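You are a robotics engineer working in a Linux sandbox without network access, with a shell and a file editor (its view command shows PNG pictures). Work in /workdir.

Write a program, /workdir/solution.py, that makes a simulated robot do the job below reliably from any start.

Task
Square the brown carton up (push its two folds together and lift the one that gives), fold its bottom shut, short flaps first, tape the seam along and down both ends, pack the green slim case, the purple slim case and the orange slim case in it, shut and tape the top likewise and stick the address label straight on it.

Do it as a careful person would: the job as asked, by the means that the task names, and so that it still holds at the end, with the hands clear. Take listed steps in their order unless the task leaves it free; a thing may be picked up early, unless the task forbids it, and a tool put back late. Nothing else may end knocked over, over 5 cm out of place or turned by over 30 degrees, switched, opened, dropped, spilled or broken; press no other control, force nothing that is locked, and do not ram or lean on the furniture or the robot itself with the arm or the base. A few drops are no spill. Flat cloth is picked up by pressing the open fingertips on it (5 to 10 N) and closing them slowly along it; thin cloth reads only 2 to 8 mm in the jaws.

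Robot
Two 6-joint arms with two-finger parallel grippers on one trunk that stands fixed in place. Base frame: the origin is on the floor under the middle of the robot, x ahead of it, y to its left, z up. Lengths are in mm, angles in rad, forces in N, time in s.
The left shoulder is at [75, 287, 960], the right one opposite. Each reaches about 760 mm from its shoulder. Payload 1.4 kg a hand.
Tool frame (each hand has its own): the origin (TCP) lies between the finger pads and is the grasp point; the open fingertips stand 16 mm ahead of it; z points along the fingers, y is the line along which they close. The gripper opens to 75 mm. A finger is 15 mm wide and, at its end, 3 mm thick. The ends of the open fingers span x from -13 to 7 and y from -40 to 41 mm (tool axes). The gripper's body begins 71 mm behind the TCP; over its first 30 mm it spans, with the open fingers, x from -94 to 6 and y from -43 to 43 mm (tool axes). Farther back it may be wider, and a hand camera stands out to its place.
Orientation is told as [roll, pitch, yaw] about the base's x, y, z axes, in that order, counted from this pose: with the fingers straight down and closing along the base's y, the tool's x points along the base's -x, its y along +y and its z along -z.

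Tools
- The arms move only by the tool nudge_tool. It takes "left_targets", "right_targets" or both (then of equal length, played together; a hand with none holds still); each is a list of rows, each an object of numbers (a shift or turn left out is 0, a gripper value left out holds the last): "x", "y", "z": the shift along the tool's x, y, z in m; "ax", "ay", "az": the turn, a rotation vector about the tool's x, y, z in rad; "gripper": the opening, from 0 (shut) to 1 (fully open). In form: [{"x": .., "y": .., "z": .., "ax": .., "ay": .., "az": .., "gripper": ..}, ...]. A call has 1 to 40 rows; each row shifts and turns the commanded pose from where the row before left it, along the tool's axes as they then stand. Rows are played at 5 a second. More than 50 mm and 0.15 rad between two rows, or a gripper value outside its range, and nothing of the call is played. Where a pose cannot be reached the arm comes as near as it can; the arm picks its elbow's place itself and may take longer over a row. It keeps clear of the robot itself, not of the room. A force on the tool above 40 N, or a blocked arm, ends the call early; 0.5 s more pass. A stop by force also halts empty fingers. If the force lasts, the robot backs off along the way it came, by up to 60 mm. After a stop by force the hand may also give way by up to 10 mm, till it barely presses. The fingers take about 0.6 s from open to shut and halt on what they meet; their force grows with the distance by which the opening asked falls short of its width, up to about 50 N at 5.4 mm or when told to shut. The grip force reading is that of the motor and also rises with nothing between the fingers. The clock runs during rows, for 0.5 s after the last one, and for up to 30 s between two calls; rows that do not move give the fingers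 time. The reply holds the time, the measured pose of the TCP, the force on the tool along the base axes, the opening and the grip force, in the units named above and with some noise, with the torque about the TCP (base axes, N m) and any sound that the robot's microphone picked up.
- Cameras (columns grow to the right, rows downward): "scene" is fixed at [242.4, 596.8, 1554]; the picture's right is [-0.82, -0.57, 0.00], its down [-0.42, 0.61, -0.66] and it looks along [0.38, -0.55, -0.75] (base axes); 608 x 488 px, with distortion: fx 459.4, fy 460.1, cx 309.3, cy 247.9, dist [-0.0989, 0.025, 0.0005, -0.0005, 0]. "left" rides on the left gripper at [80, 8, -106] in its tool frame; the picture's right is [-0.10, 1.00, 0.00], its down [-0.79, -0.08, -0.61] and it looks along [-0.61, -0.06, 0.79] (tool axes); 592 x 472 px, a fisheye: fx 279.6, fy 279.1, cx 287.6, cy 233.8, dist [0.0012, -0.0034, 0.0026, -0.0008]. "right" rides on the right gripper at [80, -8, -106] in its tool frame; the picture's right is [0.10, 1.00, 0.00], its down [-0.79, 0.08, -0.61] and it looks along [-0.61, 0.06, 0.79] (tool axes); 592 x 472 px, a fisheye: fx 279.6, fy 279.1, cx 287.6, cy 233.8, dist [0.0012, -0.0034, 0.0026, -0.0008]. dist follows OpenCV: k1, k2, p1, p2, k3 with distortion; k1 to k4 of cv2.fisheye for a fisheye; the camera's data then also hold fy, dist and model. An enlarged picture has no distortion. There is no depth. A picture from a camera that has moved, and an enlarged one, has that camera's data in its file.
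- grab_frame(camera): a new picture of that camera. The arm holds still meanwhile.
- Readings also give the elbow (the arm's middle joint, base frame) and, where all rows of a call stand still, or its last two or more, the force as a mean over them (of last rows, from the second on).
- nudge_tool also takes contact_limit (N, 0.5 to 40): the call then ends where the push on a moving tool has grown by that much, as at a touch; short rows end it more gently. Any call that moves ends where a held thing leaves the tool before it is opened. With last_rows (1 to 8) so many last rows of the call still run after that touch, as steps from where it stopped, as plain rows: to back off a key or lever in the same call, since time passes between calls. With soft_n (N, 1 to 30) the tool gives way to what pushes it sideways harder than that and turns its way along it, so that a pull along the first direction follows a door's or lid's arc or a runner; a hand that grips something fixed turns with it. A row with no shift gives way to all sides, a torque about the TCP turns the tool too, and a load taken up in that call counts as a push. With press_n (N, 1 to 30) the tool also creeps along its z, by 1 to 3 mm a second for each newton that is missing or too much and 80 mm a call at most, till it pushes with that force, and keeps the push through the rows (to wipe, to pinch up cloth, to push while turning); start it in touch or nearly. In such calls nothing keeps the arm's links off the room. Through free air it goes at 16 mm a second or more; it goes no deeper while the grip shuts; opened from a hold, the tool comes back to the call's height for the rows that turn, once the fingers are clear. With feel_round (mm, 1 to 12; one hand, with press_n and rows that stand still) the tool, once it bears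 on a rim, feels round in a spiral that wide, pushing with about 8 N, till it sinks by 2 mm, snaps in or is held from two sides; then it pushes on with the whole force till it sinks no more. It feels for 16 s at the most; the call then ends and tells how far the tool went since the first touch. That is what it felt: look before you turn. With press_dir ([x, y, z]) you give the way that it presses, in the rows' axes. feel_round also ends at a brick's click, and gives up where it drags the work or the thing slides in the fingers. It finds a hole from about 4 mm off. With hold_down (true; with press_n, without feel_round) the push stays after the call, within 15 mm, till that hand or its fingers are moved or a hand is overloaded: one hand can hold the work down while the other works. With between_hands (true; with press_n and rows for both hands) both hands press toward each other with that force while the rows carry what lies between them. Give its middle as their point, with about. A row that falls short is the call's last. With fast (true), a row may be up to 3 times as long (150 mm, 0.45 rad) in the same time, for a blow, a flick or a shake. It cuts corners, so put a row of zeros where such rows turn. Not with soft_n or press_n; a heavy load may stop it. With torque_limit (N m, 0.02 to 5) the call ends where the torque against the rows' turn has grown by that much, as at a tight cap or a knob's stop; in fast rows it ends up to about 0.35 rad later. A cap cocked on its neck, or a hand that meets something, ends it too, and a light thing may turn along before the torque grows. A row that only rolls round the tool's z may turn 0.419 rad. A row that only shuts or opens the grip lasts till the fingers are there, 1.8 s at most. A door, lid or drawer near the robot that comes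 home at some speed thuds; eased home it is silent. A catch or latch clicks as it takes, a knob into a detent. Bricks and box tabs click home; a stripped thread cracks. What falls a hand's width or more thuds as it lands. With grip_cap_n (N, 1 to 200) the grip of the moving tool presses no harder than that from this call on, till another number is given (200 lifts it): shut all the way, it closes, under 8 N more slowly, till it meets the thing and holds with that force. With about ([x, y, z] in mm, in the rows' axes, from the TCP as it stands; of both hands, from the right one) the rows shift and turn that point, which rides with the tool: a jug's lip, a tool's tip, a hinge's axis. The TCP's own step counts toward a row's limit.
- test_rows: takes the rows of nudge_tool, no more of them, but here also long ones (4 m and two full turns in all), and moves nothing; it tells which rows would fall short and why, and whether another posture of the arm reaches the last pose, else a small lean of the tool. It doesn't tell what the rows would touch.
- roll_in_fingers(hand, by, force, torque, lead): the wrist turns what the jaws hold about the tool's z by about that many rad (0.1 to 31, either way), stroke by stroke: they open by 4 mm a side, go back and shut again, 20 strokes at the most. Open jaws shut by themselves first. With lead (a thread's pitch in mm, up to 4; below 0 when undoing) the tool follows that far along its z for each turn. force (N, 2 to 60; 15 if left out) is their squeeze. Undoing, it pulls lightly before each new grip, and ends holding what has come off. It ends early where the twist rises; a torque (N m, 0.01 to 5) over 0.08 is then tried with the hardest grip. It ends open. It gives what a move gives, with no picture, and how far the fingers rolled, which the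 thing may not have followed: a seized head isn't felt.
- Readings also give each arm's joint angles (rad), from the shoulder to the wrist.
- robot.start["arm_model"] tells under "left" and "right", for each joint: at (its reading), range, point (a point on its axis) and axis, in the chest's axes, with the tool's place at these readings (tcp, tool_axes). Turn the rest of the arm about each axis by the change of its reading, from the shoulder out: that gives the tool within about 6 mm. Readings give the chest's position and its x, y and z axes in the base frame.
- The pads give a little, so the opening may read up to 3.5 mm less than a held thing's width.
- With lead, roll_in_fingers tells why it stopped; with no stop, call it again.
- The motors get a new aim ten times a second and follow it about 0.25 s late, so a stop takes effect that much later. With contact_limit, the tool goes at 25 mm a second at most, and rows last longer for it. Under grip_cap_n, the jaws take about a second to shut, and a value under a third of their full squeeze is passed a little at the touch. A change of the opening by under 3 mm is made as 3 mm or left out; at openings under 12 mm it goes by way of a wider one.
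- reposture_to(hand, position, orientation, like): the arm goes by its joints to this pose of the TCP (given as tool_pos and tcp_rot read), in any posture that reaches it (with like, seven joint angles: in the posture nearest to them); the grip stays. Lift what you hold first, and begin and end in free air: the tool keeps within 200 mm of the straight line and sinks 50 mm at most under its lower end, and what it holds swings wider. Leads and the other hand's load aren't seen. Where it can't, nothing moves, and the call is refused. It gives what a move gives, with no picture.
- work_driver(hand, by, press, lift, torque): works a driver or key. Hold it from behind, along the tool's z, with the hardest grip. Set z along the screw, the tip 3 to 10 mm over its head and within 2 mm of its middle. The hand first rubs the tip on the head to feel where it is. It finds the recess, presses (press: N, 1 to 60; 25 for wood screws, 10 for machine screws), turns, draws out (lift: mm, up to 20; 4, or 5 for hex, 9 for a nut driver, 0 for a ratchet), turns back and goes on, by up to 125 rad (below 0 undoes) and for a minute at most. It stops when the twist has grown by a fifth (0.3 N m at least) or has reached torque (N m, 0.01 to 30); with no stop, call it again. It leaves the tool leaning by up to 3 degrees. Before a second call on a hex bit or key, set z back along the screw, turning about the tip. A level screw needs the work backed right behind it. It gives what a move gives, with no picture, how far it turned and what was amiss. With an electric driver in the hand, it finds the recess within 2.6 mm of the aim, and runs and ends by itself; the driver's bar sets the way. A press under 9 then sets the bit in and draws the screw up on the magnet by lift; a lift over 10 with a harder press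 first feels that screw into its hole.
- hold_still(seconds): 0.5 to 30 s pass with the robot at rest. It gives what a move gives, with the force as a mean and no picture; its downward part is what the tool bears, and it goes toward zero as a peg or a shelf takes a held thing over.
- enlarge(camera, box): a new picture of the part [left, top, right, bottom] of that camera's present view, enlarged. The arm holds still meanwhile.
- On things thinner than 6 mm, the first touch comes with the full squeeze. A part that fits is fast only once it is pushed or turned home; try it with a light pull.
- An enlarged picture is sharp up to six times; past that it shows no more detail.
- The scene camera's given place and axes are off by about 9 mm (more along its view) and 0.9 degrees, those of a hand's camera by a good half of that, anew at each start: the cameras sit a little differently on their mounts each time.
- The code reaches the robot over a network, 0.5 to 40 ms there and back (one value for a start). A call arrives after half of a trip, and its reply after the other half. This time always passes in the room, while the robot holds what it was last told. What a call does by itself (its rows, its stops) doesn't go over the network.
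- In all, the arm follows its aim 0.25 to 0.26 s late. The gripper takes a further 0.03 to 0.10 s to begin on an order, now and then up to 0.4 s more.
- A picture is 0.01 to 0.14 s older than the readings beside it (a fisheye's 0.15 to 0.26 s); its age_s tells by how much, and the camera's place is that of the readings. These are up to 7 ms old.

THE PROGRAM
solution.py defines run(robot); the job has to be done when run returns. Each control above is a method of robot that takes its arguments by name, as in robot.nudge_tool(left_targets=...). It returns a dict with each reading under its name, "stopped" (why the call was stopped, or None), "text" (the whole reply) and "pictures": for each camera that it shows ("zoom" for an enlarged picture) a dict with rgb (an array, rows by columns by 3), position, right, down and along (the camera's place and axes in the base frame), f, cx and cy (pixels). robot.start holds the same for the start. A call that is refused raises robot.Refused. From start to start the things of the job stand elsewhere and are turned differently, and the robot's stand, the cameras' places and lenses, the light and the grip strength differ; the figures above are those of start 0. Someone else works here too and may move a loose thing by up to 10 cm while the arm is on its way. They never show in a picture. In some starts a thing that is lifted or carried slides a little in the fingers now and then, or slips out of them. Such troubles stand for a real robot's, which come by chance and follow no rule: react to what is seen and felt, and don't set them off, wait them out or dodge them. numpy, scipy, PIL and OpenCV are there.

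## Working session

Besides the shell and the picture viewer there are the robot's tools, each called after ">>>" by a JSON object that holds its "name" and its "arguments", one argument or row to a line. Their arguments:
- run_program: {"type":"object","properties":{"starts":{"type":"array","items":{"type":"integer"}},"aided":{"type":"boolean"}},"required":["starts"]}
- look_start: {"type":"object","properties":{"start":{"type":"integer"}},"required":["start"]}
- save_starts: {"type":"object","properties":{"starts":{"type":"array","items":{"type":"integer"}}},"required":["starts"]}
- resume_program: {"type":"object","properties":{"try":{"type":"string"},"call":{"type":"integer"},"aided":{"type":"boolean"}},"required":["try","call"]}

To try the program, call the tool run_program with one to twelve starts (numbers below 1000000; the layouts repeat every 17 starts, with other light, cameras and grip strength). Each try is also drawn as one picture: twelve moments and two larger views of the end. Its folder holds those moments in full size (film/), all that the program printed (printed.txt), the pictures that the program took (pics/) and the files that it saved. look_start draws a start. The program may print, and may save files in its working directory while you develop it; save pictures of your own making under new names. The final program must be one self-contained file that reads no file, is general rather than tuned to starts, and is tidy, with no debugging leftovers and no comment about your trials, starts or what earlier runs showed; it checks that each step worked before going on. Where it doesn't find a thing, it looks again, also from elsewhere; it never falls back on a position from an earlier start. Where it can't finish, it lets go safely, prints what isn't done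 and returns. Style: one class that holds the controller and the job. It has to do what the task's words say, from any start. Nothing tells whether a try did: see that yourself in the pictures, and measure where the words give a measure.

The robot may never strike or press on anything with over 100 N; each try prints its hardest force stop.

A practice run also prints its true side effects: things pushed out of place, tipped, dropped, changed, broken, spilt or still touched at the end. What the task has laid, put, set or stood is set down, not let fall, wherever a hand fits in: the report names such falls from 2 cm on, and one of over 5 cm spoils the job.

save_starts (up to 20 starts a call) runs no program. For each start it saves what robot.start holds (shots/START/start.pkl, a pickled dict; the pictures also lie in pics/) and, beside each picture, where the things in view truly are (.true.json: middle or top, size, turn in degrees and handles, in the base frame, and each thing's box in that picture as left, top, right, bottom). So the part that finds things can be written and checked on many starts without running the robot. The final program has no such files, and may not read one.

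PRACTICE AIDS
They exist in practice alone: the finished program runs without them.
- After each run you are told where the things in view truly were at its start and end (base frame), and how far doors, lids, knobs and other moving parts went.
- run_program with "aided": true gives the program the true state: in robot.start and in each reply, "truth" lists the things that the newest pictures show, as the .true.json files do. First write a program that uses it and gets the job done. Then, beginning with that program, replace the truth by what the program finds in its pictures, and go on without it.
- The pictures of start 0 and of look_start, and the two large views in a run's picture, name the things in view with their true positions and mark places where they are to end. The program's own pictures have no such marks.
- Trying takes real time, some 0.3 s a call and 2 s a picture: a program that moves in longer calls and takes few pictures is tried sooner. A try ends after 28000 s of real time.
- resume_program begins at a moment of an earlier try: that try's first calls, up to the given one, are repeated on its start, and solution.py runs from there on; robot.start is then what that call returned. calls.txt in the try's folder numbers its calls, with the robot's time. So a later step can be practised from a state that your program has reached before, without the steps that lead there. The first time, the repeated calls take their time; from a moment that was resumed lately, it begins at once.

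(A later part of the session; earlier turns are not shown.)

```bash
cd /workdir; cat src/6_open.py src/7_close.py
```

```text
    # ---- Squaring the carton and standing it up ----

    def take_stock(self):
        """Finds all things, and chooses where between them the carton is worked on."""
        shots = self.looks()
        for name in THINGS:
            self.find(name, shots=shots)
        self.table = self.places['flat carton'][2]
        self.gun_home = self.places['tape gun']
        outlines = {name: np.vstack(THINGS[name][1](*self.places[name])) for name in THINGS}
        right = np.vstack([outlines[name] for name in CASES]
                          + [lying(block((-57, 86), (-60, 60), (0,)), *self.places['address label'])])
        x = np.clip(min(points[:, 0].min() for points in outlines.values()) + 100, 385, 440)
        y = np.clip((right[:, 1] + 157 - .7 * abs(right[:, 0] - x + 32)).max(), 65, 110)
        self.work = vec(x, y, 23 + .09 * (x - 385))
        self.room = right[right[:, 0] < 570, 1].max(initial=-130), outlines['tape gun'][:, 1].min() - 10
        self.packing = vec(max(x - 25, 385), np.clip(self.room[0] + 112, 15, 50), 0)

    @staticmethod
    def tilted(hand, across, tilt, pitch):
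        """Fingers down and closing along `across`, the wrist leaned to the hand's own side and back."""
        ahead = cross(across, UP)
        return turn(across, -pitch) @ leaned(-ahead, across * SIDE[hand] * tilt)

    def drag_flat(self):
        """Slides the flat carton by two fingertips to where there is room at both of its folds."""
        right, left = self.room
        goal = vec(max(self.work[0], 440), min(right + 275, (right + left) / 2 + 10), self.table, 0)

        def tips(place, height=0., force=ZERO):
            middle, ahead, across = axes_of(place)
            middle[2] = self.table + 10 + height
            return {hand: self.roomiest(hand, [Aim(middle + across * offset - ahead * 35, self.tilted(hand, across, 20, pitch),
                                                   force=force, grip=0) for pitch in range(18, -20, -3)])
                    for hand, offset in (('left', 160), ('right', -60))}

        for within in (14, 18, 22, 26):
            place = self.find('flat carton')
            if length(place[:2] - goal[:2]) < within and abs(place[3]) < .3 * within:
                return
            place = self.come_to(lambda: self.find('flat carton'), lambda found: tips(found, 70))
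            self.together(tips(place, 8))
            self.touch(tips(place), -UP, 6)
            starts = {hand: self.point(hand) - aim.p for hand, aim in tips(place).items()}
            path = [tips(place + share * (goal - place), force=-6 * UP) for share in (.33, .67, 1)]
            pull = {hand: path[-1][hand].p - aim.p for hand, aim in tips(place).items()}
            self.together(*({hand: shifted(aim, starts[hand], force=aim.force + 2.5 * pull[hand] / (length(pull[hand]) + 10))
                             for hand, aim in stage.items()} for stage in path), step=10)
            self.lift_off(*HANDS)
            self.places['flat carton'] = goal
            self.park(*HANDS)
        raise RuntimeError('the flat carton could not be slid into place')

    def lift_off(self, *hands, by=60 * UP):
        """Eases these hands' push where they are and lifts them."""
        eased = {hand: Aim(self.point(hand), self.aim[hand].R, self.aim[hand].at) for hand in hands}
        self.move(**{hand: [aim, shifted(aim, 12 * UP), shifted(aim, by)] for hand, aim in eased.items()}, step=15)

    def square(self):
        """Pushes the two folds together, lifts the right one as it gives, and bends the creases past square."""
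        gap = 19
        jig = vec(-1, gap / 2 + 2.2, 16)
        rest = (gap + 4.4) * sin(23)

        def at_folds(place, wide, height=0., squeeze=0., down=0.):
            middle, _, across = axes_of(place)
            middle[2] = self.table + height
            return {'left': Aim(middle + across * (196 + wide) + UP, self.tilted('left', across, 22, 0), TIP,
                                -across * squeeze - UP * down, 0),
                    'right': Aim(middle - across * (196 + wide) + UP * rest, self.tilted('right', across, 23, 0), jig,
                                 across * squeeze - UP * down, gap)}

        def grasped(place):
            """The place between the fingertips, which is nearer than the carton's where things crowd the hands."""
            places = [place - np.r_[back * axes_of(place)[1], 0] for back in (0, 12, 24, 36)]
            return max(places, key=lambda at: min(14, *(self.clearance(hand, aim, 'address label', 'tape gun')
                                                        for hand, aim in at_folds(at, 12).items())))

        place = self.come_to(lambda: grasped(self.find('flat carton')), lambda found: at_folds(found, 12, 70))
        across = axes_of(place)[2]
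        self.together(at_folds(place, 12, 10))
        self.settle(*HANDS, within=2.5)
        self.touch(at_folds(place, 12), -UP, 3)
        floor = {hand: self.point(hand)[2] - aim.p[2] for hand, aim in at_folds(place, 0).items()}
        self.together({hand: shifted(aim, UP * floor[hand]) for hand, aim in at_folds(place, -2, 0, 4, 3).items()}, step=5)
        self.table += np.mean(list(floor.values()))
        left, right = self.point('left'), self.point('right')
        self.require(abs((left - right) @ across - 392) < 12, 'the fingertips missed the folds')
        for squeeze in (9, 16):
            self.move(**{hand: shifted(self.aim[hand], p=p, force=-SIDE[hand] * squeeze * across - 4 * UP)
                         for hand, p in zip(HANDS, (left, right))})
            self.require((self.point('left') - self.point('right')) @ across > 355, 'a fingertip slipped off its fold')
        crease = (left + right) / 2 - 25 * across
        crease[2] = right[2] - 6
        slide = np.clip(self.room[0] + 155, 75, 110) + 85 - crease[1]

        def opened(angle, rocked, squeeze, left_tilt, right_tilt, slid):
            """The folds of the carton opened by `angle` and rocked to the right about its lower crease."""
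            origin = crease + across * slide * slid
            a = origin + 217 * (across * cos(rocked) + UP * sin(rocked))
            c = origin + 168 * (UP * sin(angle - rocked) - across * cos(angle - rocked))
            c[2] = max(c[2], right[2])
            force = unit(c - a) * squeeze
            pitches = range(0, 50, 5) if angle > 20 else (0,)
            return {'left': self.roomiest('left', [Aim(a, self.tilted('left', across, left_tilt, pitch), TIP,
                                                       force - UP * (1 if rocked else 3)) for pitch in pitches]),
                    'right': self.roomiest('right', [Aim(c, self.tilted('right', across, right_tilt, pitch), jig,
                                                         -force - UP * (rocked > 0)) for pitch in pitches])}

        self.together(opened(8, 0, 16, 22, 23, 0), opened(15, 0, 15, 22, 28, 0), opened(25, 0, 12, 22, 35, 0), step=7)
        self.require(self.point('right')[2] > right[2] + 25 and min(length(self.push(hand)) for hand in HANDS) > 5,
                     'the fold did not rise')
        self.together(*(opened(*stage) for stage in ((40, 8, 8, 30, 42, .1), (60, 24, 6, 45, 50, .3), (90, 38, 4.5, 55, 55, .6),
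                                                     (110, 45, 4, 60, 58, .8), (128, 50, 4, 62, 60, 1))), step=10)
        self.call('hold_still', seconds=22)
        self.together(*(opened(*stage, 1) for stage in ((125, 64, 3, 58, 55), (121, 78, 3, 54, 50), (113, 92, 2, 49, 43),
                                                        (103, 101, 1, 45, 38))), step=7)
        left, right = (self.aim[hand]._replace(force=ZERO) for hand in HANDS)
        self.move([shifted(left, 25 * (across + UP)), shifted(left, 130 * across + 30 * UP, R=self.tilted('left', across, 45, 25))],
                  [shifted(right, 5 * UP - 15 * across), shifted(right, 90 * UP - 50 * across)], step=12)
        self.park(*HANDS)
        self.places['tube'] = vec(*(crease + across * (slide - 85) + (self.places['flat carton'] - place)[:3])[:2],
                                  self.table, place[3], 0, 0, 0, 0)
        self.require(abs(self.find_tube()[5]) < 14, 'the carton did not stay square')

    def find_tube(self):
        self.places['tube'] = self.follow(tube_shape, [self.places['tube']], TUBE_STEPS)
        return self.places['tube']

    def lies_open(self, lower):
        """Whether the carton lies on a short wall, with its far flaps at this angle."""
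        x, y, _, angle = self.places.get('carton', self.places['tube'])[:4]
        guesses = [vec(x + ahead, y, self.table, angle, lower, 0, 0, 0) for ahead in (0, 80)]
        place = self.match(tube_shape, guesses, TUBE_STEPS, self.looks())
        if place is not None:
            self.places['tube'] = place
        return place is not None

    def stand_up(self):
        """Takes the lying carton by the long flaps that face the robot and raises them in two strokes."""
        lower = self.places['tube'][4]
        middle = 52.3 if lower else 136.5

        def start(place):
            foot, ahead, across = axes_of(place)
            return vec(*(foot - 127 * ahead + 168 * sin(place[5]) * across)[:2], place[3])

        def ends(x, y, angle, raised, pitch, up=0., back=0., wide=0., grip=None):
            """Both hands at the long flaps' ends, the carton being raised from lying (0) to standing (90)."""
            end, ahead, across = axes_of((x, y, self.table + up + (middle + 126) * sin(raised) + 168 * cos(raised), angle))
            end -= back * (ahead * cos(raised) - UP * sin(raised))
            return {hand: Aim(end + SIDE[hand] * across * (86 + wide - 76 * sin(bent) * (1 - raised / 90)),
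                              turn(UP, 6 * (hand == 'right')) @ leaned(-ahead, (pitch - 90) * ahead), ZERO, grip=grip)
                    for hand, bent in zip(HANDS, self.places['tube'][6:])}

        first = start(self.come_to(self.find_tube, lambda found: ends(*start(found), 0, 62, 75, 32, 15, 44)))
        last = vec(self.work[0] + 45, max(self.work[1], 60), 6)
        half = vec(first[0] + 27, first[1], first[2] / 2)
        self.together(ends(*first, 0, 31, back=31))
        self.settle(*HANDS, within=2.5)
        self.together(ends(*first, 0, 31), step=12)
        self.grip_flaps(*HANDS)
        self.together(*(ends(*(first + share * (half - first)), 37 * share, 31 + 35 * share, up)
                        for share, up in ((.33, 5), (.67, 8), (1, 0))), step=15)
        for hand in HANDS:
            self.grip([hand], 16)
            self.go(hand, ends(*half, 37, 8)[hand])
            self.grip_flaps(hand)
        self.together(*(ends(*(half + share * (last - half)), 37 + 53 * share, 8 + 51 * share, up)
                        for share, up in ((.33, 10), (.67, 12), (1, 12), (1, -2))), step=15)
        self.grip(HANDS, 40)
        self.together(ends(*last, 90, 48, back=50))
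        self.park(*HANDS)
        self.places['carton'] = vec(last[0] - 55, last[1] - 6, self.table + middle, last[2], lower, 0, 0, 0, 0)

    def set_up(self):
        if 'tube' not in self.places:
            self.drag_flat()
            self.square()
        if 'carton' not in self.places or self.lies_open(0):
            self.stand_up()
        self.find_carton()

    def grip_flaps(self, *hands):
        self.grip(hands, 0, 20)
        self.require(all(self.opening(hand) > 1 for hand in hands), 'a hand missed its flap')

    def bring(self, to, within=14):
        """Moves the standing carton to this place and heading."""
        for _ in range(4):
            place = self.find_carton()
            if length(place[:2] - to[:2]) < within and abs(place[3] - to[2]) < .3 * within:
                return
            (self.carry if max(place[7:]) < 25 else self.shove)(to)
            self.park(*HANDS)
            self.places['carton'][[0, 1, 3]] = to
        raise RuntimeError('the carton could not be set in its place')

    def carry(self, to):
        """Carries the carton by its upright long flaps, and bends them out a little so that the short ones pass."""

        def ends(place, up=0., grip=None):
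            middle, u, v = axes_of(place)
            tops = {hand: middle - 15 * u + SIDE[hand] * v * (86 - 74 * sin(bent)) + UP * (50.5 + 74 * cos(bent) + up)
                    for hand, bent in zip(HANDS, place[7:])}
            return {hand: Aim(top, leaned(-u, -35 * u + 3 * SIDE[hand] * v), ZERO, grip=grip) for hand, top in tops.items()}

        place = self.come_to(self.find_carton, lambda found: ends(found, 65, 44))
        goal = np.r_[to[:2], place[2], to[2], place[4:]]
        self.together(ends(place, 35), ends(place), step=12)
        self.grip_flaps(*HANDS)
        self.together(ends(place, 10), *(ends(place + share * (goal - place), 10) for share in (.33, .67, 1)), step=12)
        self.settle(*HANDS, within=3)
        self.together(ends(goal, -1), step=6)
        self.grip(HANDS, 40)
        upright, v = np.r_[goal[:7], 0, 0], axes_of(goal)[2]
        self.together({hand: shifted(aim, 35 * SIDE[hand] * v, force=2.5 * SIDE[hand] * v) for hand, aim in ends(upright).items()},
                      step=10, rest=3)
        self.together(ends(upright), ends(upright, 60), step=15)

    def pinched(self, place, along, height, wide=0., force=0.):
        """Both closed fingertips on the long walls of the carton at this place and heading."""
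        spot, u, v = axes_of((*place[:2], self.table + height, place[2]))
        return {hand: Aim(spot + along * u + (90 + wide) * SIDE[hand] * v,
                          self.tilted(hand, v, 43, pitch) @ turn(UP, -SIDE[hand] * 10), TIP, -force * SIDE[hand] * v, 0)
                for hand, pitch in zip(HANDS, (5, 35))}

    def shove(self, to):
        """Slides the carton between two fingertips; its folded flaps keep it square."""
        height = self.places['carton'][2] - self.table + 20
        first = self.come_to(lambda: self.find_carton()[[0, 1, 3]], lambda found: self.pinched(found, 0, height + 90, 55))
        self.together(self.pinched(first, 0, height, 30), self.pinched(first, 0, height, 10))
        self.settle(*HANDS, within=2.5)
        self.together(*(self.pinched(first + share * (to - first), 0, height, 0, 3.5) for share in (0, .33, .67, 1)), step=6, swing=2)
        self.together(self.pinched(to, 0, height), self.pinched(to, 0, height + 8, 35), self.pinched(to, 0, height + 100, 60), step=15)

    # ---- Folding the flaps shut ----

    def box(self):
        return axes_of(self.places['carton'])

    def find_carton(self, *flaps, cameras=CAMERAS):
        """Follows the standing carton, whose upper flaps are as before, or else at one of these sets of angles."""
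        guesses = [np.r_[self.places['carton'][:5], angles] for angles in flaps or [self.places['carton'][5:]]]
        self.places['carton'] = self.follow(standing_shape, guesses, STANDING_STEPS, cameras)
        return self.places['carton']

    @staticmethod
    def skid(way, rise, swing=0., roll=0.):
        """Tool axes with which the fingers' sloping edge climbs from their tips toward `way` by `rise`."""
        edge = unit(way * cos(rise) + UP * sin(rise) + cross(UP, way) * np.tan(np.radians(swing)))
        side = unit(cross(UP, edge))
        return turn(edge, roll) @ np.column_stack([edge, side, cross(edge, side)]) @ np.array([SKID, Y, cross(SKID, Y)])

    def on_flap(self, flap, angle, lift=None, twist=None):
        """The fingers' sloping edge presses on the edge of a flap folded by `angle`, or hovers over it by `lift`."""
        middle, u, v = self.box()
        inward, away, high = {'far': (-u, 108, 47), 'near': (u, 108, 47), 'left': (-v, 86, 50.5), 'right': (v, 86, 50.5)}[flap]
        angles, *columns = np.transpose(FOLDS[flap])
        offset, rise, swing, roll, reach, force = (np.interp(angle, angles, column) for column in columns)
        side, face = cross(UP, inward), UP * sin(angle) - inward * cos(angle)
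        hinge = middle - inward * away + UP * high + side * offset
        R = self.skid(-v if flap == 'right' else inward, rise, swing + (self.twists[flap] if twist is None else twist), roll)
        tip = 86 * (UP * cos(angle) + inward * sin(angle)) + 2 * face - reach * R @ SKID
        tip -= side * (tip @ side) / 2
        if flap != 'right':
            tip += face * max(0, 2 - tip @ face)
        return Aim(hinge + tip + UP * (lift or 0), R, HEEL, -UP * force * (lift is None), 0)

    def fold(self, hand, flap, end, start=0):
        """Comes down on a flap's edge and folds it to this angle."""
        self.twists[flap] = max((0, -4, 4, -8, 8, -12, -16), key=lambda twist: min(
            .15, *(self.slack(hand, self.on_flap(flap, angle, twist=twist)) for angle, *_ in FOLDS[flap])))
        self.go(hand, self.on_flap(flap, start, 40), by_joints=True)
        self.go(hand, self.on_flap(flap, start, 8))
        self.settle(hand, within=3)
        self.go(hand, self.on_flap(flap, start, 0), self.on_flap(flap, start), step=8)
        self.fold_on(hand, flap, start, end)

    def fold_on(self, hand, flap, start, end):
        """Follows the flap's arc stage by stage, and presses harder wherever the flap stays behind."""
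        extra = 0.
        for angle in np.linspace(start, end, (end - start) // 12 + 2):
            aim = self.on_flap(flap, angle)
            for _ in range(4):
                self.go(hand, shifted(aim, force=aim.force - extra * UP), step=8)
                behind = self.point(hand)[2] - aim.p[2]
                extra = np.clip(extra + .25 * (behind - 5), 0, 8)
                if behind < 10:
                    break
            self.require(behind < 16, f'the {flap} flap did not fold')

    def fold_short_flaps(self):
        """Folds both short flaps, and the right long one over them to keep them down."""
        left, right = self.find_carton()[7:]
        self.fold('left', 'far', 110)
        self.call('hold_still', seconds=10)
        middle, u, v = self.box()
        self.go('left', *(self.on_flap('far', angle, 8) for angle in (95, 80, 60)),
                Aim(middle + 175 * UP + 40 * (v - u), leaned(v, 25 * v - 20 * u)))
        self.find_carton((62, 0, left, right))
        self.fold('left', 'near', 105)
        self.find_carton((105, 125, left, right), cameras=('scene', 'right'))
        self.fold('right', 'right', 44)
        middle, u, v = self.box()
        self.go('left', shifted(self.on_flap('near', 105, 0), 125 * UP + 42 * v), step=12)
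        self.park('left')
        self.fold_on('right', 'right', 44, 88)
        self.go('right', self.on_flap('right', 60, 15), self.on_flap('right', 30, 30))
        self.find_carton((86, 88, left, 45))

    def fold_last_flap(self):
        """Folds the left long flap, which takes the right one along; the right hand stays on the seam."""
        bent = int(min(self.places['carton'][7], 88))
        self.fold('right', 'left', 90, bent if bent > 15 else 0)
        self.find_carton((90, 90, 90, 85), cameras=('scene', 'left'))

    def hold_seam(self):
        """Draws the right hand back till it only just spans the seam, while the left one pins the flap that it leaves."""
        middle, u, v = self.box()
        pin = Aim(middle - 60 * u + 28 * v + 52.5 * UP, leaned(u + v, 35 * v - 30 * u))
        self.go('left', shifted(pin, 60 * UP + 70 * v - 20 * u), by_joints=True)
        self.touch({'left': shifted(pin, 12 * UP)}, -UP, 10)
        seat = shifted(self.aim['right'], p=self.point('right'), force=-3 * UP)
        goal = middle + 12 * u + 20 * v + UP * (seat.p[2] - middle[2])
        self.go('right', seat, shifted(seat, p=goal, force=2.5 * unit(goal - seat.p) - 3 * UP), step=8)
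        self.go('right', shifted(seat, p=np.r_[self.point('right')[:2], goal[2]], force=-11 * UP))
        self.lift_off('left', by=50 * UP + 90 * v - 30 * u)
        self.park('left')
        self.find_carton((90, 90, 90, 85), cameras=('scene', 'left'))
```

```bash
cd /workdir; cat src/8_tape.py src/92_job.py
```

```text
    # ---- Taping ----

    @staticmethod
    def on_handle(place, along, height=0., grip=None, head_first=True):
        """The left hand on the lying gun's handle, with its camera or its back toward the gun's head."""
        origin, ahead, _ = axes_of(place)
        return Aim(origin + along * ahead + UP * (25 + height), leaned(ahead if head_first else -ahead), ZERO, grip=grip)

    def take_gun(self, along, head_first):
        """Grips the lying gun's handle and tells where the gun lay."""

        def find():
            return np.r_[self.find('tape gun', ('scene', 'left'))[:2], self.table, self.places['tape gun'][3]]

        place = self.come_to(find, lambda found: {'left': self.on_handle(found, along, 110, 60, head_first)})
        self.go('left', self.on_handle(place, along, 35, 60, head_first))
        self.settle('left', within=2)
        self.go('left', self.on_handle(place, along, 0, 60, head_first), step=12)
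        self.settle('left', within=2)
        self.require(self.has_arrived('left'), 'the hand did not get down round the handle of the tape gun')
        self.grip(['left'], 0)
        self.require(17 < self.opening('left') < 27, 'the hand missed the handle of the tape gun')
        return place

    def slide_gun(self, goal):
        """Slides the gun on the table to another place and heading."""
        for _ in range(3):
            place = self.find('tape gun')
            if length(place[:2] - goal[:2]) < 25 and abs(place[3] - goal[3]) < 10:
                return
            goal = np.r_[goal[:2], self.table, goal[3]]
            along = max((20, 0, -20, -40), key=lambda along: min(
                .1, *(self.slack('left', self.on_handle(end, along, 35, head_first=False)) for end in (place, goal))))
            place = self.take_gun(along, False)
            self.go('left', *(self.on_handle(place + share * (goal - place), along, 2, head_first=False) for share in (.33, .67, 1)),
                    step=12, swing=4)
            self.settle('left', within=4)
            self.let_gun_go(goal)
        raise RuntimeError('the tape gun could not be slid into place')

    def let_gun_go(self, place):
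        self.places['tape gun'], self.held['left'] = place, None
        self.aim_here('left')
        self.grip(['left'], 60)
        self.go('left', shifted(self.aim['left'], 110 * UP))
        self.park('left')

    def gun_rest(self):
        """Where the gun lies between uses, turned so that the left hand can take it head first."""
        return vec(self.work[0] + 10, 335, self.table, 100)

    def turn_gun(self):
        self.slide_gun(self.gun_rest())

    def fetch_gun(self):
        place = self.take_gun(46, True)
        self.held['left'], self.roller_at, self.aside = 'tape gun', ROLLER, 0.
        self.go('left', self.on_handle(place, 46, 130), step=15)

    def lay_gun_down(self):
        place = self.gun_rest()
        self.go('left', self.on_handle(place, 46, 170), by_joints=True)
        self.go('left', self.on_handle(place, 46, 25), step=15)
        self.held['left'] = None
        self.go('left', self.on_handle(place, 46, 0), step=6)
        self.let_gun_go(place)

    def check_gun(self):
        """Sees by its hub how the gun sits in the fingers, and so where its roller is."""
        shot = dict(self.look('left'), screens=[])
        p, R = forward('left', self.joints('left'))
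        slid, quality = fit([shot], 'red', lambda *slid: [(HUB + slid) @ R.T + p], ZERO, (4, 2, 4), 70)
        self.require(quality > .8 and (abs(slid) < (25, 10, 15)).all(), 'the tape gun slipped in the fingers')
        aim, self.roller_at = self.aim['left'], ROLLER + slid * (1, 0, .7)
        self.aim['left'] = shifted(aim, aim.R @ (self.roller_at - aim.at), at=self.roller_at)

    def roller(self, along, high, lean=0., aside=0.):
        """The gun's roller at this place over the seam, its handle leaning ahead by `lean`, which draws it to the left."""
        middle, u, v = self.box()
        x = -UP * cos(lean) - u * sin(lean)
        return Aim(middle + along * u + (self.aside + aside + 1 - lean / 10) * v + UP * (52.5 + high),
                   np.column_stack([x, cross(-v, x), -v]), self.roller_at)

    def roll(self, aim, normal, force):
        """Rolls on to the aim, pressing on the face with this outward normal, while the right hand holds against it.

        At the near end the push is eased last, or else the arm's give reads as a blocked arm. Tells whether tape unrolled.
        """
        here, drag, heard = self.point('left'), self.push('left'), len(self.sounds)
        self.require(abs((here - aim.p) @ normal) < 32, 'the roller lost the carton')
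        drag = .9 * (drag - normal * (drag @ normal))
        self.aim['left'] = shifted(self.aim['left'], normal * ((here - self.aim['left'].p) @ normal))
        way = [shifted(aim, normal * ((here - aim.p) @ normal), force=drag * min(1, 4 / length(drag)) - force * normal)]
        braces = [self.braced(.8 * force * normal)]
        if force > 2 and normal @ self.box()[1] < -.5:
            way = [shifted(self.aim['left'], force=way[0].force), *way * 2, shifted(way[0], force=-2 * normal)]
            braces = braces * 3 + [self.braced(1.6 * normal)]
        self.move(way, braces, step=8, swing=3.5)
        return self.unrolled(heard)

    def unrolled(self, since):
        return any('rip' in sound for sound in self.sounds[since:])

    def lay(self, normal, force, *stations):
        """Rolls through the stations; where the tape stays silent, goes back and tries a little to either side."""
        last = 0
        for self.aside in self.aside + vec(0, 9, -9):
            since = self.roller(*stations[last]).p
            for i in range(last, len(stations)):
                if self.roll(self.roller(*stations[i]), normal, force):
                    last, since = i, self.point('left')
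                elif length(cross(self.point('left') - since, normal)) > 30:
                    break
            else:
                return
            for station in stations[i], stations[max(last - 1, 0)]:
                self.roll(self.roller(*station), normal, 1.5)
            last = max(last - 1, 0)
        raise RuntimeError('the tape did not take')

    def braced(self, against=ZERO):
        return shifted(self.aim['right'], force=self.aim['right'].force * UP + against * (1, 1, 0))

    def on_carton(self, hand):
        """The hand's point along the seam, across it and over the top."""
        middle, u, v = self.box()
        return (self.point(hand) - middle - 52.5 * UP) @ np.column_stack([u, v, UP])

    def tape_near_end(self):
        """Sets the roller on the near end and rolls it up to the edge."""
        u = self.box()[1]
        self.go('left', self.roller(-110, 70, aside=110), by_joints=True)
        self.check_gun()
        self.go('left', self.roller(-155, 40, aside=70), self.roller(-155, -20), self.roller(-150, -53))
        self.settle('left', within=2.5)
        self.touch({'left': self.roller(-132, -53)}, u, 3, 34)
        self.lay(-u, 7, (-125, -53), (-125, -35), (-125, -16))
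        self.roll(self.roller(-125, -14), -u, 1)

    def tape_seam(self):
        """Rolls along the seam; the right hand makes way once the tape holds the flaps."""
        _, u, v = self.box()
        self.move([self.roller(-125, 40), self.roller(-90, 40), self.roller(-90, 22)], self.braced(), step=10)
        self.check_gun()
        self.settle('left', within=3)
        self.go('left', self.roller(-90, 6), step=6)
        self.roll(self.roller(-90, 12), UP, 4)
        heard = len(self.sounds)
        self.lay(UP, 9, (-90, 12), (-74, 12), (-58, 12))
        self.require(self.unrolled(heard), 'the tape did not take')
        self.lift_off('right', by=40 * UP - 130 * v + 15 * u)
        self.lay(UP, 9, *((along, 12) for along in range(-50, 31, 20)), (50, 12, 10), (65, 12, 26), (78, 12, 42), (88, 12, 52))
        self.hook()

    def hook(self):
        """Sets both fingers of the right hand over the near edge, as a stop for the carton."""

        def over_edge(height, grip):
            middle, u, _ = self.box()
            return self.roomiest('right', [Aim(middle - 113.5 * u + (52.5 + height) * UP, leaned(-u, -pitch * u),
                                               HEEL + 24 * SKID, grip=grip) for pitch in range(0, 30, 5)], .1)

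        self.go('right', shifted(over_edge(60, 0), -70 * self.box()[2]), over_edge(60, 0), rest=2)
        self.places['carton'] = (self.places['carton'] + self.find_carton(SHUT, cameras=('right',))) / 2
        self.go('right', over_edge(40, 64), over_edge(15, 64), step=12)
        self.touch({'right': over_edge(10, 64)}, -UP, 6, 34)

    def tape_far_end(self):
        """Rolls over the far edge and down that end, where leaning the gun back cuts the tape."""
        u = self.box()[1]
        self.check_gun()
        for along in range(96, 140, 5):
            if self.on_carton('left')[2] > 0:
                self.roll(self.roller(along, 12, 52), UP, 9)
        self.aside -= 8
        self.go('left', self.roller(142, -36, 52), step=6)
        self.settle('left', within=3)
        self.touch({'left': self.roller(132, -36, 52)}, -u, 3, 34)
        for self.aside in self.aside + vec(0, -10, 10):
            if any(self.roll(self.roller(125, high, 52), u, 8) for high in range(-36, -3, 4) if self.on_carton('left')[2] < -15):
                break
            self.roll(self.roller(125, -36, 52), u, 2)
        self.lay(u, 8, *((125, high, 52) for high in (-30, -40, -50, -62)))
        for lean in (45, 38, 30):
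            self.roll(self.roller(125, -62, lean), u, 5)

    def leave_far_end(self):
        v = self.box()[2]
        self.move([self.roller(160, -55, 40), self.roller(175, 30, 5)], self.braced())
        self.lift_off('right', by=80 * UP - 60 * v)
        self.park('right')
        self.go('left', self.roller(0, 70), self.roller(-80, 70, aside=110))

    def see_tape(self, top, shots=()):
        """How plainly tape shows on each bit of the two ends and of the seam, of which most has to be seen."""

        def see(more):
            faces = tape_shown([*shots, *more], top, *self.box()[1:])
            return faces if len(faces[1]) > 6 else None

        faces = self.search(see)
        self.require(faces is not None, 'the top of the carton does not show')
        return faces

    def check_tape(self):
        """Looks at the seam and at both ends, and tells whether all of them are taped."""
        self.find_carton(SHUT)
        middle, u, v = self.box()
        top, shots = middle + 52.5 * UP, []
        for hand in HANDS:
            out = SIDE[hand] * (u + .5 * v)
            aim = Aim(top + SIDE[hand] * (130 * u + 100 * v) + 20 * UP, leaned(out, 10 * SIDE[hand] * v))
            self.go(hand, shifted(aim, 60 * UP), by_joints=True)
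            self.go(hand, aim, rest=2)
            shots.append(self.look(hand))
            self.retreat(hand)
            self.park(hand)
        return all(len(face) > 1 and face.min() > .12 for face in self.see_tape(top, shots))

    def seal(self):
        """Folds the upper flaps shut and tapes them, from whatever state they are in."""
        self.turn_gun()
        left, right = self.find_carton(OPEN, (60, 60, 0, 0), (88, 88, 47, 47), SHUT)[7:]
        if min(left, right) > 75 and self.check_tape():
            return
        if max(left, right) < 25:
            self.bring(self.work)
            self.fold_short_flaps()
        self.bring(self.work)
        self.fold_last_flap()
        self.hold_seam()
        self.fetch_gun()
        self.tape_near_end()
        self.tape_seam()
        self.tape_far_end()
        self.leave_far_end()
        self.lay_gun_down()
        self.require(self.check_tape(), 'the tape has a gap')

    # ---- The job ----

    def let_go(self):
        """Sets down or releases what the hands hold, and takes them clear."""
        self.call('hold_still', seconds=1)
        for hand in HANDS:
            if self.opening(hand) < 12 and self.held[hand] != 'address label':
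                self.held[hand] = None
        self.move(**{hand: Aim(self.point(hand), self.aim[hand].R, self.aim[hand].at,
                               grip=None if self.held[hand] else self.opening(hand) + 12) for hand in HANDS}, rest=4)
        if 'carton' in self.places and tuple(self.places['carton'][4:7]) == (90, 0, 0):
            self.leave_carton()
        if self.held['left']:
            rise = max(self.box()[0][2] + 150 - self.point('left', ROLLER)[2], 0)
            upright = self.aim['left'].R[2, 0] < -.4
            self.go('left', shifted(self.aim['left'], UP * (rise if upright else min(rise, 40))), step=15)
            self.retreat('right')
            self.park('right')
            if upright:
                self.go('left', self.roller(-80, 80, aside=110))
            self.regain_command('left')
            self.lay_gun_down()
        self.retreat('right')
        self.retreat('left')
        self.park('left')
        if self.held['right'] in CASES:
            self.put_case_back(self.held['right'])
        elif self.held['right']:
            self.put_label_back()
        self.held['right'] = None
        self.park('right')

    def attempt(self, step, tries=4):
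        """Does a step, and after each trouble lets go and begins it anew. Tells whether it got done."""
        for _ in range(tries):
            try:
                step()
                return True
            except RuntimeError as trouble:
                print(f'Trouble: {trouble}.')
            for _ in range(3):
                try:
                    self.let_go()
                    break
                except RuntimeError as trouble:
                    print(f'Trouble in letting go: {trouble}.')
        return False

    def steps(self):
        return {'calibrating the cameras': self.calibrate, 'finding the things': self.take_stock,
                'squaring the carton up': self.set_up, 'shutting and taping the bottom': self.seal,
                'turning the carton over': self.set_upright, 'packing the cases': self.pack,
                'shutting and taping the top': self.seal, 'sticking the label on': self.label}

    def run(self):
        undone = self.steps()
        for name, step in self.steps().items():
            if not self.attempt(step):
                break
            del undone[name]
        if self.gun_home is not None and not self.attempt(lambda: self.slide_gun(self.gun_home)):
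            undone['putting the tape gun back'] = None
        print('Not done: ' + ', '.join(undone) + '.' if undone else 'The carton is packed, taped and labelled.')


def run(robot):
    CartonJob(robot).run()
```

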